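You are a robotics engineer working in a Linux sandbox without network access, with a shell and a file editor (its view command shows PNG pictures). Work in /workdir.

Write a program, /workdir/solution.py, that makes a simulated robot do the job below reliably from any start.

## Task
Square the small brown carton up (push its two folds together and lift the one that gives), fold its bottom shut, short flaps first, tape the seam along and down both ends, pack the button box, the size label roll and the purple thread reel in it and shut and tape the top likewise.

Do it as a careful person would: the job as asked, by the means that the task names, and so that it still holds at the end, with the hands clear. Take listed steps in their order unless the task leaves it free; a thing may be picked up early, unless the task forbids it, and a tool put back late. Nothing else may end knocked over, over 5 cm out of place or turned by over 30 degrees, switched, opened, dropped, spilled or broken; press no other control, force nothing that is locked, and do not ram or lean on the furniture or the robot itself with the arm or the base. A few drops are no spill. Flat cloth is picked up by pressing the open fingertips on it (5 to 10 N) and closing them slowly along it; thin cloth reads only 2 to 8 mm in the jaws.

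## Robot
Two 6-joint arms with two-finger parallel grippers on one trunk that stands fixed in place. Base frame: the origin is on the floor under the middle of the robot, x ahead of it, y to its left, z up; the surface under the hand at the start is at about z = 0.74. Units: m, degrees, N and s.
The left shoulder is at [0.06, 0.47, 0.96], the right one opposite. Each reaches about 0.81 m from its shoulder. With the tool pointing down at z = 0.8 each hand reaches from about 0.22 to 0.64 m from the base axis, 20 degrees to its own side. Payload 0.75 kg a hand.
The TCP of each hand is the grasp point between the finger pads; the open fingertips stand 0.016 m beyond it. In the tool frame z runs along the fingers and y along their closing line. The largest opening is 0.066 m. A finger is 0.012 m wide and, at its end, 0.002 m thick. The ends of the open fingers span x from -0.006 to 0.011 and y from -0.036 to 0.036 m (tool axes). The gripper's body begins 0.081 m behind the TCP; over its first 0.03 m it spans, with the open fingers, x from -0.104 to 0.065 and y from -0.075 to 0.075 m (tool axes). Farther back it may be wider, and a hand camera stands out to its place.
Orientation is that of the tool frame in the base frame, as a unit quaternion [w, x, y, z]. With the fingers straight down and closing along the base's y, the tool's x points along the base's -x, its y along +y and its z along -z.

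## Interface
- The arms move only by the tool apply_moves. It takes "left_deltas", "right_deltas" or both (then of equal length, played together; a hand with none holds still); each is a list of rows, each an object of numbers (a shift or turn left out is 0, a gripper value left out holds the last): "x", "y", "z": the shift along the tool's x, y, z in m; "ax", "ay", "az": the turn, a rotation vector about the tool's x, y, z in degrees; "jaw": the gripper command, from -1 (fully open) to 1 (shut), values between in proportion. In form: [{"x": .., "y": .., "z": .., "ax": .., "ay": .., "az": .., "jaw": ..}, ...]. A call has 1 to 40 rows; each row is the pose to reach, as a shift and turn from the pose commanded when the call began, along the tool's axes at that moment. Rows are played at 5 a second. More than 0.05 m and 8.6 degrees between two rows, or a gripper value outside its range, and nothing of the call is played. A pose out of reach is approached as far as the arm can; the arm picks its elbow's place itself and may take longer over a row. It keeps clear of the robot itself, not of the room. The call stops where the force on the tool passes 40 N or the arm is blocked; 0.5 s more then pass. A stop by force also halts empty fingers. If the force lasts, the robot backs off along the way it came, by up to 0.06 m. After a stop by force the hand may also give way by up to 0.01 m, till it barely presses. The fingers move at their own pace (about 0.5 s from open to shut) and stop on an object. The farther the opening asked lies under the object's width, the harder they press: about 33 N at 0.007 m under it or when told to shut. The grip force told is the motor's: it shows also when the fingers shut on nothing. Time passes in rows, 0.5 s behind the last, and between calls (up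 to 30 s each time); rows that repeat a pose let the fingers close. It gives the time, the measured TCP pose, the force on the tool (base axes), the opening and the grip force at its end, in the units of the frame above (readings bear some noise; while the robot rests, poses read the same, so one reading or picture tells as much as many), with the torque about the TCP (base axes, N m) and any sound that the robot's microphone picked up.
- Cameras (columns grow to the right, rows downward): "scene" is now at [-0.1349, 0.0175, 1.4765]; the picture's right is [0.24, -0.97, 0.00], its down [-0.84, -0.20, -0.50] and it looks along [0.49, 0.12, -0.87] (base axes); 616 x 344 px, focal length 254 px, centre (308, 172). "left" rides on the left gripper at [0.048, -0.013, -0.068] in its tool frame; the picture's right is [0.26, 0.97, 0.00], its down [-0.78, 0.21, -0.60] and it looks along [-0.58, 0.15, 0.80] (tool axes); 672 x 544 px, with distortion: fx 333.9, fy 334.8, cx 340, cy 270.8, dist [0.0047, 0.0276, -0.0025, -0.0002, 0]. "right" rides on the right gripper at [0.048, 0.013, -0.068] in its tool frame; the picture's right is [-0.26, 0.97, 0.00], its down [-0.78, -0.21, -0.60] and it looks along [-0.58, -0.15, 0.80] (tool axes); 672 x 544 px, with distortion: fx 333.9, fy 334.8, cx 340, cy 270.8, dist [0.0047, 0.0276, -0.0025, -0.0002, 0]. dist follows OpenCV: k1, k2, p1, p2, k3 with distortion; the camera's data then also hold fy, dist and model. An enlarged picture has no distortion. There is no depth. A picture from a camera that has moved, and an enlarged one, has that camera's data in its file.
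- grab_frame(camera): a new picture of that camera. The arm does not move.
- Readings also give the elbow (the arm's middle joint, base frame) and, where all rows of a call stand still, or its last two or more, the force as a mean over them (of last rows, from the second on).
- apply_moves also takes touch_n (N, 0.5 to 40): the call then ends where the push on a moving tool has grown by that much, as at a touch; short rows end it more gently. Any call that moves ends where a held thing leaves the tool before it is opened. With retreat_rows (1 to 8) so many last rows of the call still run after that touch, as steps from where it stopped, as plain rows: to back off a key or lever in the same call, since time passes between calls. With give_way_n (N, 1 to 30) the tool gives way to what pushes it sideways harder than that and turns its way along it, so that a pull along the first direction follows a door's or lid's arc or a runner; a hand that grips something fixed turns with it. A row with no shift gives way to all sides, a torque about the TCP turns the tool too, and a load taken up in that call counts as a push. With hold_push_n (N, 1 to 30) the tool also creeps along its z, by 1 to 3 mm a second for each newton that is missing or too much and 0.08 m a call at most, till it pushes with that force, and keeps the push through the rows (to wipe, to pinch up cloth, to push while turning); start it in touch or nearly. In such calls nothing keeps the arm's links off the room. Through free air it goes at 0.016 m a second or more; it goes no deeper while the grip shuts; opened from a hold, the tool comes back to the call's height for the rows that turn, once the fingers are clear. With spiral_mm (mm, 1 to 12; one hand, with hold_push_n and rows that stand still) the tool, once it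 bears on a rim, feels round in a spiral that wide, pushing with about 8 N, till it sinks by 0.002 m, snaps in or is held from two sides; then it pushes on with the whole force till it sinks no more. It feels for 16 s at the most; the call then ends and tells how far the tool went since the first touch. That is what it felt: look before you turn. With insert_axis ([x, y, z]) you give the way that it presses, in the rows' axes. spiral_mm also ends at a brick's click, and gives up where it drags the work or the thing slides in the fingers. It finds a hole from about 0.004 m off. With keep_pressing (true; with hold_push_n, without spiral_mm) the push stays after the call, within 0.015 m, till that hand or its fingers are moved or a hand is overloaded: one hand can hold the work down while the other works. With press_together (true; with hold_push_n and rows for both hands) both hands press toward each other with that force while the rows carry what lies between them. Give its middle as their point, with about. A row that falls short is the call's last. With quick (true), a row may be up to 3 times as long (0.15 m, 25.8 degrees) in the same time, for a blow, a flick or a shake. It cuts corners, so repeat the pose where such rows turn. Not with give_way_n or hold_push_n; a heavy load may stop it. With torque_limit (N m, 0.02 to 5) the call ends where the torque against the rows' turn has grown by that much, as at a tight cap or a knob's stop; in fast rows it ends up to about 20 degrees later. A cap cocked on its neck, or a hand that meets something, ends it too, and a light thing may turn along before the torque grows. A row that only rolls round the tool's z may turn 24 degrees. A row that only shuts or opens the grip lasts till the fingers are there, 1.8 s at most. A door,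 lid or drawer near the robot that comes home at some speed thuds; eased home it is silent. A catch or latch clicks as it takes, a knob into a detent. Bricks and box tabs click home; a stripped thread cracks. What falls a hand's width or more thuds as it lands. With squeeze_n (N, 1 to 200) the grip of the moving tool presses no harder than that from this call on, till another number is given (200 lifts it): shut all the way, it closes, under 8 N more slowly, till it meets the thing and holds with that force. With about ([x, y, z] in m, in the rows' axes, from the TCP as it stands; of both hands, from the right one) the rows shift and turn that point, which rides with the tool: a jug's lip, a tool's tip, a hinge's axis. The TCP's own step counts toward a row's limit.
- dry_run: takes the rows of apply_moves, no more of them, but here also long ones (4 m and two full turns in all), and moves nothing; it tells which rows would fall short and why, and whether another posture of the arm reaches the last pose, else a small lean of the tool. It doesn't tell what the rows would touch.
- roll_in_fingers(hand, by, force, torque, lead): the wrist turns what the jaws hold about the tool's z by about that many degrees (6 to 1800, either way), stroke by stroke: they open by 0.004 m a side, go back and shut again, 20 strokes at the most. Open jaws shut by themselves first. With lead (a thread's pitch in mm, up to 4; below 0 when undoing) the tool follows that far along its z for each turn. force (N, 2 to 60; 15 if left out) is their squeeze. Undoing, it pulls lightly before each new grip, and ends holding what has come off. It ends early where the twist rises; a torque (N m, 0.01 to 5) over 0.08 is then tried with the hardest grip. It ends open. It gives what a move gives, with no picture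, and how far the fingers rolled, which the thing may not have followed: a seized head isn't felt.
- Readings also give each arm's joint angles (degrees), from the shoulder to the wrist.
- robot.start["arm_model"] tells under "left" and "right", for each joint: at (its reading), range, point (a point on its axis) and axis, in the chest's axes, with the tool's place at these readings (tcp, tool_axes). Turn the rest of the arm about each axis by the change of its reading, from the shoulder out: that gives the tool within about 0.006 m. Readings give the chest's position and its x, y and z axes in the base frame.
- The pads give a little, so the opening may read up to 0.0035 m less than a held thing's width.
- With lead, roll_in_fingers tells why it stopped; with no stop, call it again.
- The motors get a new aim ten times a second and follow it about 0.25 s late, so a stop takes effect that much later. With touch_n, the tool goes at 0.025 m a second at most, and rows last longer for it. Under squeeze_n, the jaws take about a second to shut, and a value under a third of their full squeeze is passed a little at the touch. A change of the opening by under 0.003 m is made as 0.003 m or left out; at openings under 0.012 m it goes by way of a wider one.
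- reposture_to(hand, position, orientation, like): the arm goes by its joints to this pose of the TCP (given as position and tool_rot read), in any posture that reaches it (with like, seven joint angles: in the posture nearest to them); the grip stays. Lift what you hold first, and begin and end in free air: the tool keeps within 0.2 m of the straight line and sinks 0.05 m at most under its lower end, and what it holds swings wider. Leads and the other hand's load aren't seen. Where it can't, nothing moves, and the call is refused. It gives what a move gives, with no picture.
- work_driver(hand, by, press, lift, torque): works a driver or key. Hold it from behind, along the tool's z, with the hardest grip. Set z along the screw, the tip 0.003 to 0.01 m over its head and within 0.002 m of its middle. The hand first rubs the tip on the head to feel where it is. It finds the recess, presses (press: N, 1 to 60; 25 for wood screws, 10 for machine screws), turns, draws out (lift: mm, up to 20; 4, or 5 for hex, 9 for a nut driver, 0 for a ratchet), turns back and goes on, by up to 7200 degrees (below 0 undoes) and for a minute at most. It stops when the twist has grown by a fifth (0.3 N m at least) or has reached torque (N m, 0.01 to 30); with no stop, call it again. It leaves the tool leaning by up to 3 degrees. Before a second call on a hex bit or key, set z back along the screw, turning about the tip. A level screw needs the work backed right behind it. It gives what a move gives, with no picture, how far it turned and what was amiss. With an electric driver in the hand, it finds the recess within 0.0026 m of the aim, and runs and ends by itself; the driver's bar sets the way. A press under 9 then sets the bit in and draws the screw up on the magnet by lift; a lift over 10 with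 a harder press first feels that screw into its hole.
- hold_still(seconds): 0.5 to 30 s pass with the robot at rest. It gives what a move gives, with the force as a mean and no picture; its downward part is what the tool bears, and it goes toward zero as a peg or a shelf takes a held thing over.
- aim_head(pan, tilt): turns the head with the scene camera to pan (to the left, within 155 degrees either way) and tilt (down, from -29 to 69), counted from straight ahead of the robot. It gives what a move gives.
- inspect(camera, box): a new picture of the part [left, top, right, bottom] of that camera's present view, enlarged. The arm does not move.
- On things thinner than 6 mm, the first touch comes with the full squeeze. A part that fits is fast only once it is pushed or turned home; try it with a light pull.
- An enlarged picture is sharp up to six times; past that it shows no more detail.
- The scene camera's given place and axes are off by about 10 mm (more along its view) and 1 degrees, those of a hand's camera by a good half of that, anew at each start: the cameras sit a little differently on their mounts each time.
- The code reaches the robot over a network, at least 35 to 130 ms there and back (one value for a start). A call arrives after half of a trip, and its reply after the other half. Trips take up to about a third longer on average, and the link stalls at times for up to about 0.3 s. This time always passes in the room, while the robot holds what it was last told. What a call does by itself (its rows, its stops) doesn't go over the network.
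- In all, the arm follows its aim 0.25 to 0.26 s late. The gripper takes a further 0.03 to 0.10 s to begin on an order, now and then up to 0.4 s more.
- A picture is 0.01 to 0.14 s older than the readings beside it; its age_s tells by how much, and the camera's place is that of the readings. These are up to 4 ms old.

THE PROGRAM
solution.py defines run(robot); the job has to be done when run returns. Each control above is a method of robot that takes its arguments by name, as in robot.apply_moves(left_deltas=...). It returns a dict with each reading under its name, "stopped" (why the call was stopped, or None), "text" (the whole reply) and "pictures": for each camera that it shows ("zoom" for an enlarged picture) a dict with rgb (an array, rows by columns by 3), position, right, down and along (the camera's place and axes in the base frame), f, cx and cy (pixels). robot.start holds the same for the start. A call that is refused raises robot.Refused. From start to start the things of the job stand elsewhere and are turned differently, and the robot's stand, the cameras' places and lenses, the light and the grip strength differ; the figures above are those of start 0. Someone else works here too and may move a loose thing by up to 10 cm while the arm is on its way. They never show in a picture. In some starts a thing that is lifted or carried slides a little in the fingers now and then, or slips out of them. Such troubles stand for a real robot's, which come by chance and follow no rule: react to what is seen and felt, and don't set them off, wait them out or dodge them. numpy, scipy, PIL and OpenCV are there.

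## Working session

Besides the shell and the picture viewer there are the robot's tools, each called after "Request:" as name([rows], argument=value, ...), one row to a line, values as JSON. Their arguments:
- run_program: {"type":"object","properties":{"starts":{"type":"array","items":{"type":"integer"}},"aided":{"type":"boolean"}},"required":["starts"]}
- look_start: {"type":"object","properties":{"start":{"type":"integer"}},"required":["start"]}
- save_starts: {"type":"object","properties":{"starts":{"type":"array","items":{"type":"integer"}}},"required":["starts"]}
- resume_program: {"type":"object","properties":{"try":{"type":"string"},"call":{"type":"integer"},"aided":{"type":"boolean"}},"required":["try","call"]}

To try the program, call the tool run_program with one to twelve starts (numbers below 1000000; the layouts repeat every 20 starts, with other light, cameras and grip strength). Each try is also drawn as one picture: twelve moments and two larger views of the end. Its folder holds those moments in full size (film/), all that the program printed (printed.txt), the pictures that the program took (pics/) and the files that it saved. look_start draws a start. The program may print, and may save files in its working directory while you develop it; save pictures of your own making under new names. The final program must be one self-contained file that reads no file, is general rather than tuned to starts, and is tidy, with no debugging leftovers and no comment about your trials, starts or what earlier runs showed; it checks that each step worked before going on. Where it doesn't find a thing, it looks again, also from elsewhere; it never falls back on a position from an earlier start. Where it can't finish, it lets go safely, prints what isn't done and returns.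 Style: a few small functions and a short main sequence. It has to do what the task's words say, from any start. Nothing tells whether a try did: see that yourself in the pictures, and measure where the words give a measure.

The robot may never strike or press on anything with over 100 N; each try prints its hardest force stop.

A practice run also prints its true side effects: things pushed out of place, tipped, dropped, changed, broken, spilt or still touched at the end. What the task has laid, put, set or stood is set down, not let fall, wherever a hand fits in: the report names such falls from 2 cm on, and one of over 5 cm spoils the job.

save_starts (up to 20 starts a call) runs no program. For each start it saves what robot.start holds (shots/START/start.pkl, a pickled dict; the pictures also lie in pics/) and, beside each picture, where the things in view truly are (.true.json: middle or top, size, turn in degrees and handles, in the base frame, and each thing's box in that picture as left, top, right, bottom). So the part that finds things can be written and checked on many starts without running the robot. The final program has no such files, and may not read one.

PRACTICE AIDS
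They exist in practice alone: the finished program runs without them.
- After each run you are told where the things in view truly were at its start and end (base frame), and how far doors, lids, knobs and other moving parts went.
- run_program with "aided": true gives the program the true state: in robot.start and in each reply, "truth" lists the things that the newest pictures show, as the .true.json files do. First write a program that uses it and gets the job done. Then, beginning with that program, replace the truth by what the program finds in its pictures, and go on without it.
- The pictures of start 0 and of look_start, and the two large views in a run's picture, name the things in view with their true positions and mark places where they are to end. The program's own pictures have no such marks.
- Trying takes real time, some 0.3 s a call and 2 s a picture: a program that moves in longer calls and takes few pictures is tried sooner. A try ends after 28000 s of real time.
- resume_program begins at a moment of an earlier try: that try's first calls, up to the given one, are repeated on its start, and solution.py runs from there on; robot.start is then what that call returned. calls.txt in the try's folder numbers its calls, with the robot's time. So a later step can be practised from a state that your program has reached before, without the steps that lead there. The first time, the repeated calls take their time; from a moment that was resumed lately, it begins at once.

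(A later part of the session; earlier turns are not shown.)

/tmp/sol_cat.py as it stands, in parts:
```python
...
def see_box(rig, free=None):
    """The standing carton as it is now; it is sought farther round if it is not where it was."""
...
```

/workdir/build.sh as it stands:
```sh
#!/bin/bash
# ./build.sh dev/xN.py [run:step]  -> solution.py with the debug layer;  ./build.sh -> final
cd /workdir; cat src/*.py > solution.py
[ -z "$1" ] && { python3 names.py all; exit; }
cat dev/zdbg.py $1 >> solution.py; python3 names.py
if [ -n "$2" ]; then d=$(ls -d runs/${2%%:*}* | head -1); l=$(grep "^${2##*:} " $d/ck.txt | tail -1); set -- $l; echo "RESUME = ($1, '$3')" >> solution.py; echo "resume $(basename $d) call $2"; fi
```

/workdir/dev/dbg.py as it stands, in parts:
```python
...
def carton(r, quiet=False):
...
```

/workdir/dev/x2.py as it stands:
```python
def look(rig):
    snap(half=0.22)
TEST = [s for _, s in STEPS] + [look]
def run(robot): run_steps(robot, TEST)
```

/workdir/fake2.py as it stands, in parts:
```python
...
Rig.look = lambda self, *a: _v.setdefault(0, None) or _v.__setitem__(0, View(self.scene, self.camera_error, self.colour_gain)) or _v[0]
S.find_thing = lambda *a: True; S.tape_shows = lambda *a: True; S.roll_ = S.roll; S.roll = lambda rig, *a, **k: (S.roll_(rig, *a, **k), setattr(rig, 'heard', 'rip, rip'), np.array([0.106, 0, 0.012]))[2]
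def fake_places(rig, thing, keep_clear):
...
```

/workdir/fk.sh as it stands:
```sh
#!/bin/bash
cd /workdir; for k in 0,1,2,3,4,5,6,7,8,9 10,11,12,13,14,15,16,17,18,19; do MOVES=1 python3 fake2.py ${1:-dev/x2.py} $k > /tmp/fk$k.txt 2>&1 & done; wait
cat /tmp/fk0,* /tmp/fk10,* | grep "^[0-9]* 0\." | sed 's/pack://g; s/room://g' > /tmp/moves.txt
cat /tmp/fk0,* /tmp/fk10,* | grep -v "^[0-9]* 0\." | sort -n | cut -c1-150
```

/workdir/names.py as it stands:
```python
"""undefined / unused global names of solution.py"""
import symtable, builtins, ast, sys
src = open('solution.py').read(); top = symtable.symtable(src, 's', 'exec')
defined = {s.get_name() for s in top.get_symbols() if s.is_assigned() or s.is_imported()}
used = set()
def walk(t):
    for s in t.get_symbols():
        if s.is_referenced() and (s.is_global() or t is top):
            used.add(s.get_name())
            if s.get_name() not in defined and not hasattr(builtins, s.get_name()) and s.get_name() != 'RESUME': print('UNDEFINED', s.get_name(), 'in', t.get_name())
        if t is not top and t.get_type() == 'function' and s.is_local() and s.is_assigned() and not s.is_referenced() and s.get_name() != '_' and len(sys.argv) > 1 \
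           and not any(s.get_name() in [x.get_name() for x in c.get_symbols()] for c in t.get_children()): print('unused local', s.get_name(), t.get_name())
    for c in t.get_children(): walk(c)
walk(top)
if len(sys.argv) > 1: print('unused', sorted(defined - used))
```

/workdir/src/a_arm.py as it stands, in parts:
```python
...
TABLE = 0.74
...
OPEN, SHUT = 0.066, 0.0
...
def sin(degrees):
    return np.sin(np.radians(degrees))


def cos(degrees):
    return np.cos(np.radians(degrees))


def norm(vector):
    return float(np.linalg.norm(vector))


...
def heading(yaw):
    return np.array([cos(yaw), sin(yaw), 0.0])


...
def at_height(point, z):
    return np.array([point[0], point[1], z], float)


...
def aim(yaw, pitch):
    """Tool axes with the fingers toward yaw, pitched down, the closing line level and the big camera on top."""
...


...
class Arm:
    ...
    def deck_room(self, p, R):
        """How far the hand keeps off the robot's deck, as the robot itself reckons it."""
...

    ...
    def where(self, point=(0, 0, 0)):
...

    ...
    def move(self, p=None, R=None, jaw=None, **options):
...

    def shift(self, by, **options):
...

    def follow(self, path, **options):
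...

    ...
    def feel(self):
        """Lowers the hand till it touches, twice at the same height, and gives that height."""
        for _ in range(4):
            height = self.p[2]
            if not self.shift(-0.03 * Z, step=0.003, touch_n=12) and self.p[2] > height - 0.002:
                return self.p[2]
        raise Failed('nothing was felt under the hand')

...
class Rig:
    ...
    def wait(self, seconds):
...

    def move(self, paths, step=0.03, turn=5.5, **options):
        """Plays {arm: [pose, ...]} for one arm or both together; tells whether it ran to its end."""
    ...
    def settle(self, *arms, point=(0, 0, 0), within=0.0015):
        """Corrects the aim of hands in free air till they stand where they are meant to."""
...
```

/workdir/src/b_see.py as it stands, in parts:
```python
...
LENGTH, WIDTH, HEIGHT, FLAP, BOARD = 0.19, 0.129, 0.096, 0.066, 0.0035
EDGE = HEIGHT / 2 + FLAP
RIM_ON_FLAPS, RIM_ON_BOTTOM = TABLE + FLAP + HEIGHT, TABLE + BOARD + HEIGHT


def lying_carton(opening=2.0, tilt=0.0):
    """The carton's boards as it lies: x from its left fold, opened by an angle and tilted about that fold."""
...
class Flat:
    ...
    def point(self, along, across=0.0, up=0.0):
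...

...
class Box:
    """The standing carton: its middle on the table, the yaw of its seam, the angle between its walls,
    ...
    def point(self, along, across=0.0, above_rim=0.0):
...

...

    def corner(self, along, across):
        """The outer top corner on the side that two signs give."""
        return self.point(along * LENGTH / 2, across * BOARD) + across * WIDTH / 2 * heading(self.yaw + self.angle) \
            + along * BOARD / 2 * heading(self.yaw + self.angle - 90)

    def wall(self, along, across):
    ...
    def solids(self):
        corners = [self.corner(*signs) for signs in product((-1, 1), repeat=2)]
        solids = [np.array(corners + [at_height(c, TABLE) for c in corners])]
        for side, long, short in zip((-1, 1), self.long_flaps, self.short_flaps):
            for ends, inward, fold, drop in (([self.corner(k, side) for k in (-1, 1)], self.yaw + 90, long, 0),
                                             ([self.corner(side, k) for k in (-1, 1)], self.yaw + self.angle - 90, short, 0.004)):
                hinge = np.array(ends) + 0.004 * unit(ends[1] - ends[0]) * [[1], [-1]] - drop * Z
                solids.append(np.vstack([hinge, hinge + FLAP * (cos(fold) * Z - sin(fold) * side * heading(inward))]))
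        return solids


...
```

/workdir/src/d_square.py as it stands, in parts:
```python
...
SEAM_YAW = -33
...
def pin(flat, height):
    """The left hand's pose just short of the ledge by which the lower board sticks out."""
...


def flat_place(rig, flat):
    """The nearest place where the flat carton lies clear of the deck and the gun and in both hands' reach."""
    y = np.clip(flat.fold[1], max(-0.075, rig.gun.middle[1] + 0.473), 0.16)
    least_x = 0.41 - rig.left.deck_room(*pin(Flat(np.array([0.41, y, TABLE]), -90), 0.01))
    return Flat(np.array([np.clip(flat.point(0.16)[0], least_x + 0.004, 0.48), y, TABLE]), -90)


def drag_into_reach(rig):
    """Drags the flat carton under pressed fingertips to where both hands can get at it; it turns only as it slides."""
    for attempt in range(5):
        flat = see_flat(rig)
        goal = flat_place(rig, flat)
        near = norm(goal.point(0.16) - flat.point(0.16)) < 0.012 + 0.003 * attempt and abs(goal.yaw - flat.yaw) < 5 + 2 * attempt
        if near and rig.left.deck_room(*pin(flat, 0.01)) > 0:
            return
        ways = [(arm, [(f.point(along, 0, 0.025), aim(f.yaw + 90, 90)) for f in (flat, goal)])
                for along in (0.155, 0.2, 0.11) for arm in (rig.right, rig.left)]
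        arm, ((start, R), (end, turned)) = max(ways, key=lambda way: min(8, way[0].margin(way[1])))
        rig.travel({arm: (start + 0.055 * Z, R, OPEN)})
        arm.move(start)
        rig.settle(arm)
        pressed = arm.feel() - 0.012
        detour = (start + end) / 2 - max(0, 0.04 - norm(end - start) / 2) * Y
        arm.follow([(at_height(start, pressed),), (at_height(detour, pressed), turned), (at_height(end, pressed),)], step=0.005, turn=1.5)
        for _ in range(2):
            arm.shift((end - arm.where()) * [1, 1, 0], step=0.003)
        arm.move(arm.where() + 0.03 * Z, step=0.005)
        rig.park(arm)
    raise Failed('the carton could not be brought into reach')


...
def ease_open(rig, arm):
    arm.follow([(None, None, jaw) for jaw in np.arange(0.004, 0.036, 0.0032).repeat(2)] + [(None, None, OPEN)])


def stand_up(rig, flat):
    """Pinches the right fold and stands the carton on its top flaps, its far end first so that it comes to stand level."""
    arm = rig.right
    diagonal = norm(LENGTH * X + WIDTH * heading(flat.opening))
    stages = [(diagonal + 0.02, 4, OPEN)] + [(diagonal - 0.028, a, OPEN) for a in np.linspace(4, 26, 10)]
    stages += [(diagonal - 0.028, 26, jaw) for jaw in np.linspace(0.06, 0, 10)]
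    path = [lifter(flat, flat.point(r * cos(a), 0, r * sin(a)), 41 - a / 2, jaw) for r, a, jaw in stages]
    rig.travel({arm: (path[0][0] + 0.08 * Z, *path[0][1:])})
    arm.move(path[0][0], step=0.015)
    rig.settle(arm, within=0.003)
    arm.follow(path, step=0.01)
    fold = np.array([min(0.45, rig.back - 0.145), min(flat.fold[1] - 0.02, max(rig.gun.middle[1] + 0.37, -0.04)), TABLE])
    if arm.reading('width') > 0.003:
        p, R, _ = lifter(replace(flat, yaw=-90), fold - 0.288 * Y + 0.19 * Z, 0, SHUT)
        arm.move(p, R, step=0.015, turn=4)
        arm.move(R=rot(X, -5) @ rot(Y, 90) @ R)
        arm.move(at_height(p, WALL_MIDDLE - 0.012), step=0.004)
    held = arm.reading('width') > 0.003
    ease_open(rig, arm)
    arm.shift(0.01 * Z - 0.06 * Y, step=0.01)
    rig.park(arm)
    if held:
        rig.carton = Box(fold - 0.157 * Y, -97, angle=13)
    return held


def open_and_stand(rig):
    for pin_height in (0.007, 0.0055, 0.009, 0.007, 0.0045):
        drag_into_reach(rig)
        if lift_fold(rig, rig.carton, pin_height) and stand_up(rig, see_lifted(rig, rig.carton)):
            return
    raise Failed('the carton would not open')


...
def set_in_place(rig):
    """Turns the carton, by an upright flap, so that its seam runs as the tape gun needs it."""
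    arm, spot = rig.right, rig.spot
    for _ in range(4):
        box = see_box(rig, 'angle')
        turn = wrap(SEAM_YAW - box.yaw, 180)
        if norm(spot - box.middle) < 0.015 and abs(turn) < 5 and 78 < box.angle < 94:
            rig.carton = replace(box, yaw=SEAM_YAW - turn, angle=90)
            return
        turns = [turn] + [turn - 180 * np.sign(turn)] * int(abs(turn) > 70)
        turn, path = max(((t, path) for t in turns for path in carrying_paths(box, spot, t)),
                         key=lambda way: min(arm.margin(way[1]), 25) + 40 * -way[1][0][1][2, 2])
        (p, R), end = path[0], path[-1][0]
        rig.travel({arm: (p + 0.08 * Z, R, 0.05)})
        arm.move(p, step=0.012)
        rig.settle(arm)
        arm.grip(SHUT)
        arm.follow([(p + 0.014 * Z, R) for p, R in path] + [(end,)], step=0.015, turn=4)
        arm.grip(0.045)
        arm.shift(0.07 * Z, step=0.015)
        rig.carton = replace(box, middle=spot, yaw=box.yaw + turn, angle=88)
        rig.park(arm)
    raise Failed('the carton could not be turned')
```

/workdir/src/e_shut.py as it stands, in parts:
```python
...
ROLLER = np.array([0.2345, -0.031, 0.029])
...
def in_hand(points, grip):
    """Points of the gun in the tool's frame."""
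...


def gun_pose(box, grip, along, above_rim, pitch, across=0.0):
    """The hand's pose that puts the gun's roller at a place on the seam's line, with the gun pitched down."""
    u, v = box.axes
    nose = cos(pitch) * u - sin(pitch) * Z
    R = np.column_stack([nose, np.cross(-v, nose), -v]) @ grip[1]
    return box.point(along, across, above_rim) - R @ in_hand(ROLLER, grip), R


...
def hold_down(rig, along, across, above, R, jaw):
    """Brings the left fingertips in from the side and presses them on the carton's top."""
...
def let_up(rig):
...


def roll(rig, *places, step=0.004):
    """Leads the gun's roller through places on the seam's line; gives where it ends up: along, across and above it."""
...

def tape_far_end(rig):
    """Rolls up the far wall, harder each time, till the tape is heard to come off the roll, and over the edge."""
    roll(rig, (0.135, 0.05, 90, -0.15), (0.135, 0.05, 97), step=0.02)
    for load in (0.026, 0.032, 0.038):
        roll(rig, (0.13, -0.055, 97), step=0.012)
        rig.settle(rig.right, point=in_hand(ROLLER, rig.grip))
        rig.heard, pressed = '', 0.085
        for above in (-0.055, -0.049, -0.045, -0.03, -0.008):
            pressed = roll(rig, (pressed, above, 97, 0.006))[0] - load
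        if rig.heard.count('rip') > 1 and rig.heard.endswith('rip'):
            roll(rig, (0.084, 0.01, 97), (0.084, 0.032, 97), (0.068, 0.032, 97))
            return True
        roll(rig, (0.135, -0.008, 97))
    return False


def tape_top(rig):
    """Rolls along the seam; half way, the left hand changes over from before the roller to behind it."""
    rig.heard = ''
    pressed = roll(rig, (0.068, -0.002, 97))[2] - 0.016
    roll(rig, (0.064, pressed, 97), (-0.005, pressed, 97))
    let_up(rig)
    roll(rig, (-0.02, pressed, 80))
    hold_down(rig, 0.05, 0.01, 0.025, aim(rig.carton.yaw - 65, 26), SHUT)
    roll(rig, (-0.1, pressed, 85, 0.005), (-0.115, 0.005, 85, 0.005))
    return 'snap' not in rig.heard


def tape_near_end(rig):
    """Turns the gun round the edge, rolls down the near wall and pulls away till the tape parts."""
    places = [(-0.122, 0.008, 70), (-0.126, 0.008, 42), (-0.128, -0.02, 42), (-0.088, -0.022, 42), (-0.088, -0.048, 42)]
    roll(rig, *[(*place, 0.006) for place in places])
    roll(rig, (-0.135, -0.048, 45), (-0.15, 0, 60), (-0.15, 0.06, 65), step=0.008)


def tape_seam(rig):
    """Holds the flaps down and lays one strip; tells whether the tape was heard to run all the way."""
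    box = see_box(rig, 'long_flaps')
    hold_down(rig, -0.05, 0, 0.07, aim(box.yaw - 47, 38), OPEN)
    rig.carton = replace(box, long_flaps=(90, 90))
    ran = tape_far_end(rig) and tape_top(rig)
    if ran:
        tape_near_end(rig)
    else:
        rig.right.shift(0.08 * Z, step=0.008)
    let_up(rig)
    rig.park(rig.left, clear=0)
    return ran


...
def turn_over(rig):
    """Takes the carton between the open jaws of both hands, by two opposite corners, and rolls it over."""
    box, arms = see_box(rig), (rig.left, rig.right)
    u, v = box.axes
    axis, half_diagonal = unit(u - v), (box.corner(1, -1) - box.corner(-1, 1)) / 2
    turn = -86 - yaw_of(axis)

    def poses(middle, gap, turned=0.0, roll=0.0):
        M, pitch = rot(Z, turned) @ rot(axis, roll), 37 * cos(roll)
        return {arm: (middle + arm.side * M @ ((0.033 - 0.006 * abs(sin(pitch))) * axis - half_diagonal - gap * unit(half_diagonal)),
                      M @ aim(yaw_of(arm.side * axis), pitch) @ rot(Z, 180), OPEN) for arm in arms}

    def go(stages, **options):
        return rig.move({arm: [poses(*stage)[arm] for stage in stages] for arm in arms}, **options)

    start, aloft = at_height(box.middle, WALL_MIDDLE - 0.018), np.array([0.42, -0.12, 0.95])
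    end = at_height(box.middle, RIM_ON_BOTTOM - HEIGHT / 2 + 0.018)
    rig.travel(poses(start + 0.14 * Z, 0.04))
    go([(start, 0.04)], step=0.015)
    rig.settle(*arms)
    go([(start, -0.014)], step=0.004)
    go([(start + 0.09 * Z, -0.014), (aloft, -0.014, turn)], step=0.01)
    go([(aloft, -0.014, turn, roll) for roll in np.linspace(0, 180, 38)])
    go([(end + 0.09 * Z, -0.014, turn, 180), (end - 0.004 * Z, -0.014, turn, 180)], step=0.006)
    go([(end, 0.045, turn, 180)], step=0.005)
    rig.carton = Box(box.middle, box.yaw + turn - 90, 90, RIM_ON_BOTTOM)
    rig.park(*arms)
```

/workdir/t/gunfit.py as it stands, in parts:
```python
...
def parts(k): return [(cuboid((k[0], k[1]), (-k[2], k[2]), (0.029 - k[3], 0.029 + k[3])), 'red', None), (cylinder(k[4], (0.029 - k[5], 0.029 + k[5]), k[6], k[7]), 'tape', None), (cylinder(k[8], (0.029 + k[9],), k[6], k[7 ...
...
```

```bash
cd /workdir && python3 - <<'EOF'
def sub(f, a, b):
    s = open(f).read(); assert s.count(a) == 1, (f, a, s.count(a)); open(f, 'w').write(s.replace(a, b))
sub('src/a_arm.py', '''        """Lowers the hand till it touches, twice at the same height, and gives that height."""
        for _ in range(4):
            height = self.p[2]
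            if not self.shift(-0.03 * Z, step=0.003, touch_n=12) and self.p[2] > height - 0.002:
                return self.p[2]
''', '''        """Lowers the hand bit by bit till it sinks no more, and gives that height."""
        for _ in range(8):
            height = self.where()[2]
            self.move(at_height(self.p, height - 0.013), step=0.003)
            if self.where()[2] > height - 0.0015:
                self.move(at_height(self.p, height))
                return height
''')
sub('src/b_see.py', '''    def corner(self, along, across):
        """The outer top corner on the side that two signs give."""
        return self.point(along * LENGTH / 2, across * BOARD) + across * WIDTH / 2 * heading(self.yaw + self.angle) \\
            + along * BOARD / 2 * heading(self.yaw + self.angle - 90)
''', '''    def corner(self, along, across, outset=BOARD / 2):
        """The top corner on the side that two signs give."""
        return self.point(along * LENGTH / 2, across * (BOARD / 2 + outset)) + across * WIDTH / 2 * heading(self.yaw + self.angle) \\
            + along * outset * heading(self.yaw + self.angle - 90)
''')
sub('src/b_see.py', "corners = [self.corner(*signs) for signs", "corners = [self.corner(*signs, 0) for signs")
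sub('src/b_see.py', "(([self.corner(k, side) for k", "(([self.corner(k, side, 0) for k")
sub('src/b_see.py', "([self.corner(side, k) for k", "([self.corner(side, k, 0) for k")
sub('src/b_see.py', "RIM_ON_FLAPS, RIM_ON_BOTTOM = TABLE + FLAP + HEIGHT, TABLE + BOARD + HEIGHT\n",
 "RIM_ON_FLAPS, RIM_ON_BOTTOM = TABLE + FLAP + HEIGHT, TABLE + BOARD + HEIGHT\n# the walls spring back till the short flaps stop them\nWALL_ANGLE = {RIM_ON_FLAPS: 87.5, RIM_ON_BOTTOM: 92.5}\n")
sub('src/d_square.py', "least_x + 0.004, 0.48", "least_x + 0.011, 0.48")
sub('src/d_square.py', "deck_room(*pin(flat, 0.01)) > 0:", "deck_room(*pin(flat, 0.01)) > 0.006:")
sub('src/d_square.py', '''    arm.follow([(None, None, jaw) for jaw in np.arange(0.004, 0.036, 0.0032).repeat(2)] + [(None, None, OPEN)])
''', '''    """Lets the standing carton spring open and find its feet between the fingers."""
    for jaw in (0.005, 0.009, 0.013, 0.017, 0.021, 0.025, 0.03, 0.035, 0.045, 0.055, OPEN):
        arm.move(jaw=jaw)
        rig.wait(1)


def stands(rig, expected):
    """Whether the carton is seen to stand where it was put."""
    flat, rig.carton = rig.carton, expected
    with suppress(Failed):
        box = see_box(rig, 'angle')
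        if norm(box.middle - expected.middle) < 0.05 and box.angle < 45:
            return True
    rig.carton = flat
    return False
''')
sub('src/d_square.py', '''    if held:
        rig.carton = Box(fold - 0.157 * Y, -97, angle=13)
    return held
''', '''    return held and stands(rig, Box(fold - 0.157 * Y, -97, angle=13))
''')
sub('src/d_square.py', "(0.007, 0.0055, 0.009, 0.007, 0.0045)", "(0.0065, 0.0055, 0.0075, 0.0045, 0.0065, 0.0055)")
sub('src/d_square.py', "yaw=SEAM_YAW - turn, angle=90)", "yaw=SEAM_YAW - turn, angle=WALL_ANGLE[box.rim])")
sub('src/d_square.py', "yaw=box.yaw + turn, angle=88)", "yaw=box.yaw + turn, angle=WALL_ANGLE[box.rim])")
sub('src/e_shut.py', '''def gun_pose(box, grip, along, above_rim, pitch, across=0.0):
    """The hand's pose that puts the gun's roller at a place on the seam's line, with the gun pitched down."""
    u, v = box.axes
    nose = cos(pitch) * u - sin(pitch) * Z
''', '''def gun_pose(box, grip, along, above_rim, pitch, across=0.0, skew=0.0):
    """The hand's pose that puts the gun's roller at a place on the seam's line, with the gun pitched down."""
    u, v = heading(box.yaw + skew), heading(box.yaw + skew + 90)
    nose = cos(pitch) * u - sin(pitch) * Z
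''')
s = open('src/e_shut.py').read()
a, b = s.index('def tape_far_end'), s.index('def tape_seam')
s = s[:a] + '''def tape_far_end(rig):
    """Rolls up the far wall, harder each time, till the tape is heard to come off the roll, and over the edge."""
    for load in (0.023, 0.027, 0.031):
        square = 0.006, see_box(rig).angle - 91.5
        roll(rig, (0.135, 0.05, 90, -0.15), (0.135, 0.05, 101), (0.13, -0.055, 101, *square), step=0.015)
        rig.settle(rig.right, point=in_hand(ROLLER, rig.grip))
        rig.heard, pressed = '', 0.088
        for above in (-0.055, -0.049, -0.045, -0.03, -0.008):
            pressed = max(0.088, roll(rig, (pressed, above, 101, *square))[0]) - load
        if rig.heard.endswith('rip'):
            roll(rig, (0.084, 0.01, 97), (0.084, 0.032, 97), (0.068, 0.032, 97))
            return True
        roll(rig, (0.135, -0.008, 97), (0.135, 0.05, 97), (0.135, 0.05, 90, -0.17), step=0.012)
    return False


def tape_top(rig):
    """Rolls along the seam; half way, the left hand changes over from before the roller to behind it."""
    rig.heard = ''
    pressed = roll(rig, (0.068, -0.002, 97))[2] - 0.016
    roll(rig, (0.064, pressed, 97), (-0.005, pressed, 97))
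    let_up(rig)
    roll(rig, (-0.02, pressed, 80))
    hold_down(rig, 0.05, 0.01, 0.025, aim(rig.carton.yaw - 65, 26), SHUT)
    roll(rig, (-0.1, pressed, 85, 0.008), (-0.115, 0.005, 85, 0.008))
    return 'snap' not in rig.heard


def tape_near_end(rig):
    """Turns the gun round the edge, rolls down the near wall and pulls away till the tape parts."""
    places = [(-0.122, 0.008, 70), (-0.126, 0.008, 42), (-0.128, -0.02, 42), (-0.088, -0.022, 42), (-0.088, -0.048, 42)]
    roll(rig, *[(*place, 0.011) for place in places])
    roll(rig, (-0.135, -0.048, 45), (-0.15, 0, 60), (-0.15, 0.06, 65), step=0.008)


''' + s[b:]
open('src/e_shut.py', 'w').write(s)
sub('src/e_shut.py', "box.yaw + turn - 90, 90, RIM_ON_BOTTOM)", "box.yaw + turn - 90, WALL_ANGLE[RIM_ON_BOTTOM], RIM_ON_BOTTOM)")
EOF
grep -n "rip" src/*.py; grep -n "tape_far" -A3 runs/082_start21/trace.txt | grep -o "HEARD.*" | head -20
```

```text
src/a_arm.py:242:    def grip(self, jaw):
src/a_arm.py:253:        self.grip(SHUT)
src/a_arm.py:290:        self.carton = self.gun = self.gun_home = self.grip = self.goods = self.spot = self.back = None
src/a_arm.py:361:                arm.grip(OPEN)
src/d_square.py:203:        arm.grip(SHUT)
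src/d_square.py:205:        arm.grip(0.045)
src/e_shut.py:22:    arm.grip(SHUT)
src/e_shut.py:34:    arm.grip(0.03)
src/e_shut.py:37:    arm.grip(0.05 if creased else OPEN)
src/e_shut.py:99:def in_hand(points, grip):
src/e_shut.py:101:    return (points - grip[0]) @ grip[1]
src/e_shut.py:104:def gun_pose(box, grip, along, above_rim, pitch, across=0.0, skew=0.0):
src/e_shut.py:108:    R = np.column_stack([nose, np.cross(-v, nose), -v]) @ grip[1]
src/e_shut.py:109:    return box.point(along, across, above_rim) - R @ in_hand(ROLLER, grip), R
src/e_shut.py:118:def gun_lying(rig, gun, grip=GUN_GRIP):
src/e_shut.py:120:    p = gun.point(*grip[0])
src/e_shut.py:126:def see_grip(rig):
src/e_shut.py:128:    def grip(k):
src/e_shut.py:132:        return [p + in_hand(points, grip(k)) @ R.T for points in GUN_TAPE]
src/e_shut.py:140:    return grip((slid, turned)) if abs(slid) < 0.02 and -24 < turned < 6 else None
src/e_shut.py:156:    rig.grip = see_grip(rig)
src/e_shut.py:157:    return rig.grip is not None
src/e_shut.py:161:    arm, (above, near, lying) = rig.right, gun_lying(rig, rig.gun_home, rig.grip or GUN_GRIP)
src/e_shut.py:166:    arm.grip(OPEN)
src/e_shut.py:192:        arm.grip(SHUT)
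src/e_shut.py:194:        arm.grip(OPEN)
src/e_shut.py:215:    rig.right.follow([gun_pose(rig.carton, rig.grip, *place) for place in places], step=step, turn=2.5)
src/e_shut.py:216:    return (rig.right.where(in_hand(ROLLER, rig.grip)) - rig.carton.point(0)) @ rot(Z, rig.carton.yaw)
src/e_shut.py:224:        rig.settle(rig.right, point=in_hand(ROLLER, rig.grip))
src/e_shut.py:228:        if rig.heard.endswith('rip'):
src/e_shut.py:255:    """Holds the flaps down and lays one strip; tells whether the tape was heard to run all the way."""
src/e_shut.py:279:    """Tapes the seam, anew where the gun slips or the strip falls short, and leaves the gun in its place."""
src/f_goods.py:54:    arm.grip(thing.size[1] + 0.01)
src/z_main.py:20:            arm.grip(OPEN)
HEARD rip
HEARD rip
HEARD rip
HEARD rip
HEARD rip
HEARD rip
HEARD rip
HEARD rip
HEARD rip
```

```bash
cd /workdir && sed -i "s/        if rig.heard.endswith('rip'):/        if rig.heard.count('rip') > 1 and rig.heard.endswith('rip'):/" src/e_shut.py && sed -i "s/^S.find_thing = /S.stands = lambda rig, e: (setattr(rig, 'carton', e), True)[1]; S.find_thing = /" fake2.py && ./fk.sh
```

```text
park                 L reach          -5 lay 13 @L reach | lays 13 lines L reach
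t=1283
t=1287
4open_and_stand      L button box      1 lay 19 @933 | lays 17,19 lines 933,935,939
4open_and_stand      L button box    -16 lay 1 @935 | lays 1,4,5,6,9 lines 930,931,932,933,935,939
4open_and_stand      L q2              2 lay 12 @933 | lays 12,13 lines 933,935,939
4open_and_stand      L reach         -10 lay 12 @935 | lays 12,13 lines 933,935
4open_and_stand      L table           2 lay 7 @933 | lays 0,1,2,3,4,5,6,7,8,9 lines 933,935
4open_and_stand      L table           3 lay 11 @933 | lays 10,11,12,13,14,15,16,17,18,19 lines 933,935
4open_and_stand      R button box      5 lay 7 @900 | lays 7 lines 900,902
4open_and_stand      R gun             1 lay 10 @970 | lays 10 lines 970,972
4open_and_stand      R gun            -7 lay 2 @972 | lays 2,3 lines 970,972
8tape                L q2              2 lay 6 @1277 | lays 6 lines 1277,1281
8tape                L reach          -4 lay 6 @1281 | lays 6 lines 1276,1277,1281
8tape                R BOX             6 lay 7 @T1218 | lays 7 lines T1218
10pack               L leaflet       -22 lay 8 @1432 | lays 1,4,7,8 lines 1432,1434,1435
10pack               L leaflet       -58 lay 13 @1432 | lays 10,11,13 lines 1430,1432,1434,1435,1479,T1480
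10pack               L q2              3 lay 8 @1432 | lays 8 lines 1432,1434
10pack               L reach          -0 lay 19 @1479 | lays 19 lines 1479
10pack               L reach          -1 lay 8 @1479 | lays 8 lines 1479
10pack               R reach         -34 lay 12 @1514 | lays 10,11,12,13,14,15,16,17,18,19 lines 1514,T1429
10pack               R reach         -36 lay 4 @1514 | lays 0,1,2,3,4,5,6,7,8,9 lines 1514,T1429
12fold_long_flaps    R BOX            11 lay 13 @P1150 | lays 13,16 lines P1150
12fold_long_flaps    R BOX            11 lay 5 @P1150 | lays 1,3,5,8 lines P1150
13tape               L q2              2 lay 17 @1277 | lays 11,12,13,14,17,19 lines 1276,1277,1281
13tape               L q2              2 lay 5 @1277 | lays 5,6 lines 1276,1277,1281
13tape               L reach         -13 lay 12 @1277 | lays 11,12,13,14,17,19 lines 1277
13tape               L reach         -17 lay 6 @1277 | lays 5,6 lines 1276,1277,1281
13tape               R BOX             6 lay 7 @T1218 | lays 7 lines T1218
```

```bash
cd /workdir && ./build.sh dev/x2.py
```

```text
(no output)
```

Request:
run_program(starts=[42,44,45,47,48,53], aided=true)

```text
start 42: the program ran to its end; ended at 249 s after 139 calls; force stops 0; side effects: none; picture: runs/087_start42/film.png
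truly, at the start (base frame, m): small brown carton middle [0.354, -0.058, 0.742], turned -89.0 degrees; button box middle [0.325, 0.137, 0.756], turned -84.0 degrees; small brown carton inside top [0.312, -0.059, 0.808], turned -89.0 degrees; size label roll middle [0.445, 0.086, 0.755], turned -168.0 degrees; purple thread reel middle [0.485, 0.166, 0.769], turned -140.0 degrees; green thumb knob middle [0.349, 0.31, 0.757], turned -90.0 degrees; small brown carton left bottom flap middle [0.276, -0.029, 0.748], turned to 0.0 degrees (shut 90.0, open 0.0); small brown carton front bottom flap middle [0.272, -0.06, 0.742], turned to 0.0 degrees (shut 90.0, open 0.0); blue thumb knob middle [0.401, 0.31, 0.757], turned -90.0 degrees; small brown carton back bottom flap middle [0.275, -0.19, 0.75], turned to 0.0 degrees (shut 90.0, open 0.0); small brown carton left wall middle [0.353, -0.028, 0.748], turned to 2.0 degrees (shut 90.0, open 0.0); small brown carton back wall middle [0.357, -0.188, 0.75], turned to 178.0 degrees (shut 90.0, open 0.0); tension spring middle [0.349, 0.36, 0.757], turned -90.0 degrees; yellow thumb knob middle [0.453, 0.31, 0.757], turned -90.0 degrees; tension spring middle [0.401, 0.36, 0.757], turned -90.0 degrees; spring peg board middle [0.427, 0.335, 0.747], turned -90.0 degrees
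truly, at the end (base frame, m): small brown carton middle [0.428, -0.038, 0.742], turned -89.0 degrees; button box middle [0.325, 0.137, 0.756], turned -84.0 degrees; small brown carton inside top [0.386, -0.039, 0.808], turned -89.0 degrees; size label roll middle [0.449, 0.103, 0.755], turned -149.0 degrees; purple thread reel middle [0.485, 0.166, 0.769], turned -140.0 degrees; tension spring middle [0.349, 0.36, 0.757], turned -90.0 degrees; green thumb knob middle [0.349, 0.31, 0.757], turned -90.0 degrees; tension spring middle [0.401, 0.36, 0.757], turned -90.0 degrees; blue thumb knob middle [0.401, 0.31, 0.757], turned -90.0 degrees; yellow t-shirt middle [0.436, -0.607, 0.763], its own corners (two of the hem, then the upper outer ends) [[0.347, -0.627, 0.742], [0.417, -0.686, 0.755], [0.491, -0.695, 0.751], [0.401, -0.506, 0.741]], the middle of its top edge [0.543, -0.64, 0.754], 24% lying open; spring peg board middle [0.427, 0.335, 0.747], turned -90.0 degrees; tension spring middle [0.453, 0.36, 0.757], turned -90.0 degrees; yellow thumb knob middle [0.453, 0.31, 0.757], turned -90.0 degrees; eyelet bar middle [0.362, 0.54, 0.75], turned -88.0 degrees; tension spring middle [0.505, 0.36, 0.757], turned -90.0 degrees; red thumb knob middle [0.505, 0.31, 0.757], turned -90.0 degrees
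truly, parts that move: small brown carton left bottom flap turns from 90 (shut) to 0 (open) degrees: 0 at the start, 0 to 0 on the way, 0 at the end; small brown carton front bottom flap turns from 90 (shut) to 0 (open) degrees: 0 at the start, 0 to 0.1 on the way, 0.1 at the end; small brown carton back bottom flap turns from 90 (shut) to 0 (open) degrees: 0 at the start, 0 to 0 on the way, 0 at the end; small brown carton left wall turns from 90 (shut) to 0 (open) degrees: 2 at the start, 2 to 2 on the way, 2 at the end; small brown carton back wall turns from 90 (shut) to 0 (open) degrees: 178 at the start, 178 to 178 on the way, 178 at the end; small brown carton back top flap turns from 90 (shut) to 0 (open) degrees: 0 at the start, -1.7 to 0 on the way, -1.3 at the end; small brown carton left top flap turns from 90 (shut) to 0 (open) degrees: 0 at the start, 0 to 0 on the way, 0 at the end; small brown carton front top flap turns from 90 (shut) to 0 (open) degrees: 0 at the start, 0 to 0.2 on the way, 0.2 at the end

start 44: the program ran to its end; ended at 1625 s after 638 calls; force stops 2, the hardest at 43 N; side effects: none; picture: runs/087_start44/film.png
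truly, at the start (base frame, m): small brown carton middle [0.355, -0.105, 0.742], turned -96.0 degrees; button box middle [0.285, 0.063, 0.756], turned -98.0 degrees; small brown carton inside top [0.313, -0.101, 0.808], turned -96.0 degrees; size label roll middle [0.39, 0.071, 0.755], turned 93.0 degrees; purple thread reel middle [0.518, 0.095, 0.769], turned -23.0 degrees; small brown carton back wall middle [0.342, -0.235, 0.75], turned to 178.0 degrees (shut 90.0, open 0.0); small brown carton back top flap middle [0.423, -0.243, 0.75], turned to 0.0 degrees (shut 90.0, open 0.0); small brown carton left wall middle [0.358, -0.075, 0.748], turned to 2.0 degrees (shut 90.0, open 0.0); small brown carton front top flap middle [0.436, -0.114, 0.742], turned to 0.0 degrees (shut 90.0, open 0.0); small brown carton back bottom flap middle [0.261, -0.226, 0.75], turned to 0.0 degrees (shut 90.0, open 0.0); small brown carton left top flap middle [0.435, -0.083, 0.748], turned to 0.0 degrees (shut 90.0, open 0.0); green thumb knob middle [0.349, 0.21, 0.757], turned -90.0 degrees; small brown carton front bottom flap middle [0.274, -0.097, 0.742], turned to 0.0 degrees (shut 90.0, open 0.0); small brown carton left bottom flap middle [0.281, -0.067, 0.748], turned to 0.0 degrees (shut 90.0, open 0.0); blue thumb knob middle [0.401, 0.21, 0.757], turned -90.0 degrees; carton leaflet middle [0.603, -0.178, 0.873], turned -91.0 degrees
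truly, at the end (base frame, m): small brown carton middle [0.389, -0.053, 0.79], turned -38.0 degrees; button box middle [0.327, -0.064, 0.763], turned -133.0 degrees; size label roll middle [0.397, -0.103, 0.762], turned 122.0 degrees; purple thread reel middle [0.332, -0.136, 0.772], turned -74.0 degrees; tension spring middle [0.349, 0.26, 0.757], turned -90.0 degrees; eyelet bar middle [0.362, 0.44, 0.75], turned -88.0 degrees; tension spring middle [0.401, 0.26, 0.757], turned -90.0 degrees; green thumb knob middle [0.349, 0.21, 0.757], turned -90.0 degrees; red tape gun middle [0.448, -0.51, 0.769], turned -10.0 degrees; blue thumb knob middle [0.401, 0.21, 0.757], turned -90.0 degrees; tension spring middle [0.453, 0.26, 0.757], turned -90.0 degrees; spring peg board middle [0.427, 0.235, 0.747], turned -90.0 degrees; yellow t-shirt middle [0.436, -0.707, 0.763], its own corners (two of the hem, then the upper outer ends) [[0.347, -0.727, 0.742], [0.417, -0.786, 0.755], [0.492, -0.795, 0.751], [0.401, -0.606, 0.741]], the middle of its top edge [0.543, -0.74, 0.754], 24% lying open; yellow thumb knob middle [0.453, 0.21, 0.757], turned -90.0 degrees; tension spring middle [0.505, 0.26, 0.757], turned -90.0 degrees; red thumb knob middle [0.505, 0.21, 0.757], turned -90.0 degrees
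truly, parts that move: small brown carton back wall turns from 90 (shut) to 0 (open) degrees: 178 at the start, 47.4 to 178 on the way, 90.4 at the end; small brown carton back top flap turns from 90 (shut) to 0 (open) degrees: 0 at the start, -1.5 to 90.4 on the way, 90 at the end; small brown carton left wall turns from 90 (shut) to 0 (open) degrees: 2 at the start, 2 to 132.6 on the way, 89.6 at the end; small brown carton front top flap turns from 90 (shut) to 0 (open) degrees: 0 at the start, -1.9 to 90.4 on the way, 90.4 at the end; small brown carton back bottom flap turns from 90 (shut) to 0 (open) degrees: 0 at the start, -1.3 to 90.4 on the way, 90 at the end; small brown carton left top flap turns from 90 (shut) to 0 (open) degrees: 0 at the start, -0.5 to 140.6 on the way, 90 at the end; small brown carton front bottom flap turns from 90 (shut) to 0 (open) degrees: 0 at the start, -1.5 to 90.4 on the way, 90 at the end; small brown carton left bottom flap turns from 90 (shut) to 0 (open) degrees: 0 at the start, -1.2 to 142.9 on the way, 89.7 at the end

start 45: the program ran to its end; ended at 2122 s after 835 calls; force stops 3, the hardest at 47 N; side effects: none; picture: runs/087_start45/film.png
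truly, at the start (base frame, m): small brown carton middle [0.392, -0.161, 0.742], turned -92.0 degrees; button box middle [0.299, -0.001, 0.756], turned -90.0 degrees; small brown carton inside top [0.35, -0.16, 0.808], turned -92.0 degrees; size label roll middle [0.407, 0.067, 0.755], turned 43.0 degrees; purple thread reel middle [0.492, 0.034, 0.769], turned 34.0 degrees; green thumb knob middle [0.349, 0.21, 0.757], turned -90.0 degrees; blue thumb knob middle [0.401, 0.21, 0.757], turned -90.0 degrees; yellow thumb knob middle [0.453, 0.21, 0.757], turned -90.0 degrees; tension spring middle [0.349, 0.26, 0.757], turned -90.0 degrees; tension spring middle [0.401, 0.26, 0.757], turned -90.0 degrees; spring peg board middle [0.427, 0.235, 0.747], turned -90.0 degrees; small brown carton back wall middle [0.388, -0.291, 0.75], turned to 178.0 degrees (shut 90.0, open 0.0); small brown carton back bottom flap middle [0.307, -0.288, 0.75], turned to 0.0 degrees (shut 90.0, open 0.0); red thumb knob middle [0.505, 0.21, 0.757], turned -90.0 degrees; tension spring middle [0.453, 0.26, 0.757], turned -90.0 degrees; small brown carton left wall middle [0.393, -0.131, 0.748], turned to 2.0 degrees (shut 90.0, open 0.0)
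truly, at the end (base frame, m): small brown carton middle [0.402, -0.128, 0.79], turned -26.0 degrees; button box middle [0.345, -0.153, 0.763], turned -116.0 degrees; size label roll middle [0.422, -0.178, 0.762], turned 19.0 degrees; purple thread reel middle [0.364, -0.227, 0.772], turned -138.0 degrees; tension spring middle [0.349, 0.26, 0.757], turned -90.0 degrees; eyelet bar middle [0.362, 0.44, 0.75], turned -88.0 degrees; tension spring middle [0.401, 0.26, 0.757], turned -90.0 degrees; green thumb knob middle [0.349, 0.21, 0.757], turned -90.0 degrees; blue thumb knob middle [0.401, 0.21, 0.757], turned -90.0 degrees; tension spring middle [0.453, 0.26, 0.757], turned -90.0 degrees; spring peg board middle [0.427, 0.235, 0.747], turned -90.0 degrees; yellow thumb knob middle [0.453, 0.21, 0.757], turned -90.0 degrees; yellow t-shirt middle [0.436, -0.707, 0.763], its own corners (two of the hem, then the upper outer ends) [[0.347, -0.727, 0.742], [0.417, -0.786, 0.755], [0.491, -0.795, 0.751], [0.401, -0.606, 0.741]], the middle of its top edge [0.543, -0.74, 0.754], 24% lying open; tension spring middle [0.505, 0.26, 0.757], turned -90.0 degrees; small brown carton back top flap middle [0.361, -0.219, 0.838], turned to 90.3 degrees (shut 90.0, open 0.0); small brown carton back wall middle [0.346, -0.249, 0.79], turned to 91.8 degrees (shut 90.0, open 0.0)
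truly, parts that move: small brown carton back wall turns from 90 (shut) to 0 (open) degrees: 178 at the start, 46.8 to 178 on the way, 91.8 at the end; small brown carton back bottom flap turns from 90 (shut) to 0 (open) degrees: 0 at the start, -1.1 to 90.7 on the way, 90 at the end; small brown carton left wall turns from 90 (shut) to 0 (open) degrees: 2 at the start, 2 to 133.2 on the way, 88.2 at the end; small brown carton back top flap turns from 90 (shut) to 0 (open) degrees: 0 at the start, -2.4 to 90.8 on the way, 90.3 at the end; small brown carton front bottom flap turns from 90 (shut) to 0 (open) degrees: 0 at the start, -1.6 to 90.4 on the way, 90 at the end; small brown carton left bottom flap turns from 90 (shut) to 0 (open) degrees: 0 at the start, -1.1 to 147.1 on the way, 89.7 at the end; small brown carton left top flap turns from 90 (shut) to 0 (open) degrees: 0 at the start, -0.5 to 145.1 on the way, 90 at the end; small brown carton front top flap turns from 90 (shut) to 0 (open) degrees: 0 at the start, -2.3 to 90.4 on the way, 90.3 at the end

start 47: the program ran to its end; ended at 627 s after 348 calls; force stops 11, the hardest at 44 N; side effects: none; picture: runs/087_start47/film.png
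truly, at the start (base frame, m): small brown carton middle [0.427, 0.035, 0.742], turned -90.0 degrees; button box middle [0.323, 0.178, 0.756], turned 143.0 degrees; small brown carton inside top [0.385, 0.035, 0.808], turned -90.0 degrees; size label roll middle [0.447, 0.23, 0.755], turned -90.0 degrees; purple thread reel middle [0.593, 0.256, 0.769], turned 13.0 degrees; green thumb knob middle [0.399, 0.36, 0.757], turned -90.0 degrees; blue thumb knob middle [0.451, 0.36, 0.757], turned -90.0 degrees; tension spring middle [0.399, 0.41, 0.757], turned -90.0 degrees; tension spring middle [0.451, 0.41, 0.757], turned -90.0 degrees; yellow thumb knob middle [0.503, 0.36, 0.757], turned -90.0 degrees; spring peg board middle [0.477, 0.385, 0.747], turned -90.0 degrees; tension spring middle [0.503, 0.41, 0.757], turned -90.0 degrees; red thumb knob middle [0.555, 0.36, 0.757], turned -90.0 degrees; small brown carton back bottom flap middle [0.346, -0.095, 0.75], turned to 0.0 degrees (shut 90.0, open 0.0); tension spring middle [0.555, 0.41, 0.757], turned -90.0 degrees; small brown carton back wall middle [0.427, -0.095, 0.75], turned to 178.0 degrees (shut 90.0, open 0.0)
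truly, at the end (base frame, m): small brown carton middle [0.477, 0.073, 0.758], turned -88.0 degrees; button box middle [0.321, 0.179, 0.756], turned 143.0 degrees; size label roll middle [0.447, 0.23, 0.755], turned -90.0 degrees; purple thread reel middle [0.593, 0.256, 0.769], turned 13.0 degrees; green thumb knob middle [0.399, 0.36, 0.757], turned -90.0 degrees; tension spring middle [0.399, 0.41, 0.757], turned -90.0 degrees; blue thumb knob middle [0.451, 0.36, 0.757], turned -90.0 degrees; tension spring middle [0.451, 0.41, 0.757], turned -90.0 degrees; yellow t-shirt middle [0.486, -0.557, 0.763], its own corners (two of the hem, then the upper outer ends) [[0.397, -0.577, 0.742], [0.467, -0.636, 0.755], [0.541, -0.645, 0.751], [0.451, -0.456, 0.741]], the middle of its top edge [0.593, -0.59, 0.754], 24% lying open; spring peg board middle [0.477, 0.385, 0.747], turned -90.0 degrees; yellow thumb knob middle [0.503, 0.36, 0.757], turned -90.0 degrees; tension spring middle [0.503, 0.41, 0.757], turned -90.0 degrees; eyelet bar middle [0.412, 0.59, 0.75], turned -88.0 degrees; red thumb knob middle [0.555, 0.36, 0.757], turned -90.0 degrees; tension spring middle [0.555, 0.41, 0.757], turned -90.0 degrees; small brown carton left top flap middle [0.399, 0.101, 0.748], turned to 0.3 degrees (shut 90.0, open 0.0)
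truly, parts that move: small brown carton back bottom flap turns from 90 (shut) to 0 (open) degrees: 0 at the start, -1.5 to 3.7 on the way, 0.9 at the end; small brown carton back wall turns from 90 (shut) to 0 (open) degrees: 178 at the start, 131 to 178 on the way, 174.6 at the end; small brown carton left bottom flap turns from 90 (shut) to 0 (open) degrees: 0 at the start, 0 to 1.4 on the way, 0.9 at the end; small brown carton front bottom flap turns from 90 (shut) to 0 (open) degrees: 0 at the start, -3.1 to 0.1 on the way, -1.1 at the end; small brown carton left wall turns from 90 (shut) to 0 (open) degrees: 2 at the start, 2 to 49 on the way, 5.4 at the end; small brown carton left top flap turns from 90 (shut) to 0 (open) degrees: 0 at the start, -0.8 to 4.5 on the way, 0.3 at the end; small brown carton front top flap turns from 90 (shut) to 0 (open) degrees: 0 at the start, -4.3 to 1.5 on the way, 0.2 at the end; small brown carton back top flap turns from 90 (shut) to 0 (open) degrees: 0 at the start, -0.2 to 1.7 on the way, 0.9 at the end

start 48: the program ran to its end; ended at 1458 s after 570 calls; force stops 1, the hardest at 47 N; side effects: none; picture: runs/087_start48/film.png
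truly, at the start (base frame, m): small brown carton middle [0.353, -0.155, 0.742], turned -84.0 degrees; button box middle [0.515, 0.116, 0.756], turned 68.0 degrees; small brown carton inside top [0.311, -0.159, 0.808], turned -84.0 degrees; size label roll middle [0.369, 0.071, 0.755], turned -30.0 degrees; purple thread reel middle [0.497, 0.021, 0.769], turned 119.0 degrees; small brown carton back top flap middle [0.447, -0.276, 0.75], turned to 0.0 degrees (shut 90.0, open 0.0); small brown carton back wall middle [0.366, -0.284, 0.75], turned to 178.0 degrees (shut 90.0, open 0.0); small brown carton back bottom flap middle [0.285, -0.292, 0.75], turned to 0.0 degrees (shut 90.0, open 0.0); small brown carton front top flap middle [0.434, -0.147, 0.742], turned to 0.0 degrees (shut 90.0, open 0.0); green thumb knob middle [0.349, 0.21, 0.757], turned -90.0 degrees; small brown carton left top flap middle [0.427, -0.117, 0.748], turned to 0.0 degrees (shut 90.0, open 0.0); blue thumb knob middle [0.401, 0.21, 0.757], turned -90.0 degrees; small brown carton left wall middle [0.35, -0.125, 0.748], turned to 2.0 degrees (shut 90.0, open 0.0); carton leaflet middle [0.636, -0.16, 0.873], turned -90.0 degrees; yellow thumb knob middle [0.453, 0.21, 0.757], turned -90.0 degrees; small brown carton front bottom flap middle [0.272, -0.163, 0.742], turned to 0.0 degrees (shut 90.0, open 0.0)
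truly, at the end (base frame, m): small brown carton middle [0.372, -0.08, 0.79], turned -30.0 degrees; button box middle [0.316, -0.098, 0.763], turned 60.0 degrees; small brown carton inside top [0.338, -0.138, 0.748], turned -30.0 degrees; size label roll middle [0.391, -0.13, 0.762], turned -39.0 degrees; purple thread reel middle [0.334, -0.168, 0.772], turned -64.0 degrees; tension spring middle [0.349, 0.26, 0.757], turned -90.0 degrees; eyelet bar middle [0.362, 0.44, 0.75], turned -88.0 degrees; tension spring middle [0.401, 0.26, 0.757], turned -90.0 degrees; green thumb knob middle [0.349, 0.21, 0.757], turned -90.0 degrees; blue thumb knob middle [0.401, 0.21, 0.757], turned -90.0 degrees; tension spring middle [0.453, 0.26, 0.757], turned -90.0 degrees; spring peg board middle [0.427, 0.235, 0.747], turned -90.0 degrees; yellow thumb knob middle [0.453, 0.21, 0.757], turned -90.0 degrees; yellow t-shirt middle [0.436, -0.707, 0.763], its own corners (two of the hem, then the upper outer ends) [[0.347, -0.727, 0.742], [0.417, -0.786, 0.755], [0.491, -0.795, 0.751], [0.401, -0.606, 0.741]], the middle of its top edge [0.543, -0.74, 0.754], 24% lying open; red thumb knob middle [0.505, 0.21, 0.757], turned -90.0 degrees; small brown carton back top flap middle [0.327, -0.17, 0.838], turned to 90.0 degrees (shut 90.0, open 0.0)
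truly, parts that move: small brown carton back top flap turns from 90 (shut) to 0 (open) degrees: 0 at the start, -3 to 90.4 on the way, 90 at the end; small brown carton back wall turns from 90 (shut) to 0 (open) degrees: 178 at the start, 46.4 to 178 on the way, 92.8 at the end; small brown carton back bottom flap turns from 90 (shut) to 0 (open) degrees: 0 at the start, -1.4 to 90.4 on the way, 90 at the end; small brown carton front top flap turns from 90 (shut) to 0 (open) degrees: 0 at the start, -2.7 to 90.4 on the way, 90.4 at the end; small brown carton left top flap turns from 90 (shut) to 0 (open) degrees: 0 at the start, -0.9 to 144.1 on the way, 90 at the end; small brown carton left wall turns from 90 (shut) to 0 (open) degrees: 2 at the start, 2 to 133.7 on the way, 87.2 at the end; small brown carton front bottom flap turns from 90 (shut) to 0 (open) degrees: 0 at the start, -1.4 to 90.4 on the way, 90 at the end; small brown carton left bottom flap turns from 90 (shut) to 0 (open) degrees: 0 at the start, -1 to 144.1 on the way, 89.7 at the end

start 53: the program ran to its end; ended at 1495 s after 566 calls; force stops 2, the hardest at 42 N; side effects: none; picture: runs/087_start53/film.png
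truly, at the start (base frame, m): small brown carton middle [0.361, -0.241, 0.742], turned -73.0 degrees; button box middle [0.572, 0.003, 0.756], turned -18.0 degrees; small brown carton inside top [0.321, -0.253, 0.808], turned -73.0 degrees; size label roll middle [0.294, -0.04, 0.755], turned -21.0 degrees; purple thread reel middle [0.391, -0.043, 0.769], turned -178.0 degrees; disc peg board middle [0.427, 0.545, 0.753], turned -90.0 degrees; guide bridge middle [0.332, 0.775, 0.748], turned -87.0 degrees; small brown carton back bottom flap middle [0.322, -0.389, 0.75], turned to 0.0 degrees (shut 90.0, open 0.0); eyelet bar middle [0.362, 0.34, 0.75], turned -88.0 degrees; small brown carton back wall middle [0.4, -0.365, 0.75], turned to 178.0 degrees (shut 90.0, open 0.0); small brown carton front bottom flap middle [0.284, -0.265, 0.742], turned to 0.0 degrees (shut 90.0, open 0.0); small brown carton left bottom flap middle [0.279, -0.235, 0.748], turned to 0.0 degrees (shut 90.0, open 0.0); small brown carton left wall middle [0.353, -0.212, 0.748], turned to 2.0 degrees (shut 90.0, open 0.0); small brown carton back top flap middle [0.478, -0.341, 0.75], turned to 0.0 degrees (shut 90.0, open 0.0); tension unit leaflet middle [0.656, 0.34, 0.88], turned -90.0 degrees; red tape gun middle [0.404, -0.568, 0.769], turned 10.0 degrees
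truly, at the end (base frame, m): small brown carton middle [0.35, -0.031, 0.854], turned 83.0 degrees; button box middle [0.572, 0.003, 0.756], turned -18.0 degrees; eyelet bar middle [0.362, 0.34, 0.75], turned -88.0 degrees; red tape gun middle [0.415, -0.567, 0.769], turned 11.0 degrees; small brown carton right bottom flap middle [0.291, 0.044, 0.901], turned to 86.0 degrees (shut 90.0, open 0.0); tension spring middle [0.349, 0.16, 0.757], turned -90.0 degrees; small brown carton back bottom flap middle [0.226, -0.01, 0.934], turned to 14.2 degrees (shut 90.0, open 0.0); tension spring middle [0.401, 0.16, 0.757], turned -90.0 degrees; disc peg board middle [0.427, 0.545, 0.753], turned -90.0 degrees; small brown carton front bottom flap middle [0.325, -0.028, 0.924], turned to 49.0 degrees (shut 90.0, open 0.0); blue thumb knob middle [0.401, 0.11, 0.757], turned -90.0 degrees; spring peg board middle [0.427, 0.135, 0.747], turned -90.0 degrees; small brown carton back wall middle [0.218, -0.009, 0.854], turned to 92.4 degrees (shut 90.0, open 0.0); yellow t-shirt middle [0.436, -0.807, 0.763], its own corners (two of the hem, then the upper outer ends) [[0.347, -0.827, 0.742], [0.417, -0.886, 0.755], [0.491, -0.895, 0.751], [0.401, -0.706, 0.741]], the middle of its top edge [0.543, -0.84, 0.754], 24% lying open; yellow thumb knob middle [0.453, 0.11, 0.757], turned -90.0 degrees
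truly, parts that move: small brown carton back bottom flap turns from 90 (shut) to 0 (open) degrees: 0 at the start, -1.4 to 90.5 on the way, 14.2 at the end; small brown carton back wall turns from 90 (shut) to 0 (open) degrees: 178 at the start, 47.3 to 178 on the way, 92.4 at the end; small brown carton front bottom flap turns from 90 (shut) to 0 (open) degrees: 0 at the start, -1 to 90.4 on the way, 49 at the end; small brown carton left bottom flap turns from 90 (shut) to 0 (open) degrees: 0 at the start, -0.8 to 142.8 on the way, 88.3 at the end; small brown carton left wall turns from 90 (shut) to 0 (open) degrees: 2 at the start, 2 to 132.7 on the way, 87.6 at the end; small brown carton back top flap turns from 90 (shut) to 0 (open) degrees: 0 at the start, -3.7 to 16.6 on the way, 3.3 at the end; small brown carton front top flap turns from 90 (shut) to 0 (open) degrees: 0 at the start, -8.9 to 8.5 on the way, 1.3 at the end; small brown carton left top flap turns from 90 (shut) to 0 (open) degrees: 0 at the start, -14.9 to 0 on the way, -1.4 at the end
```

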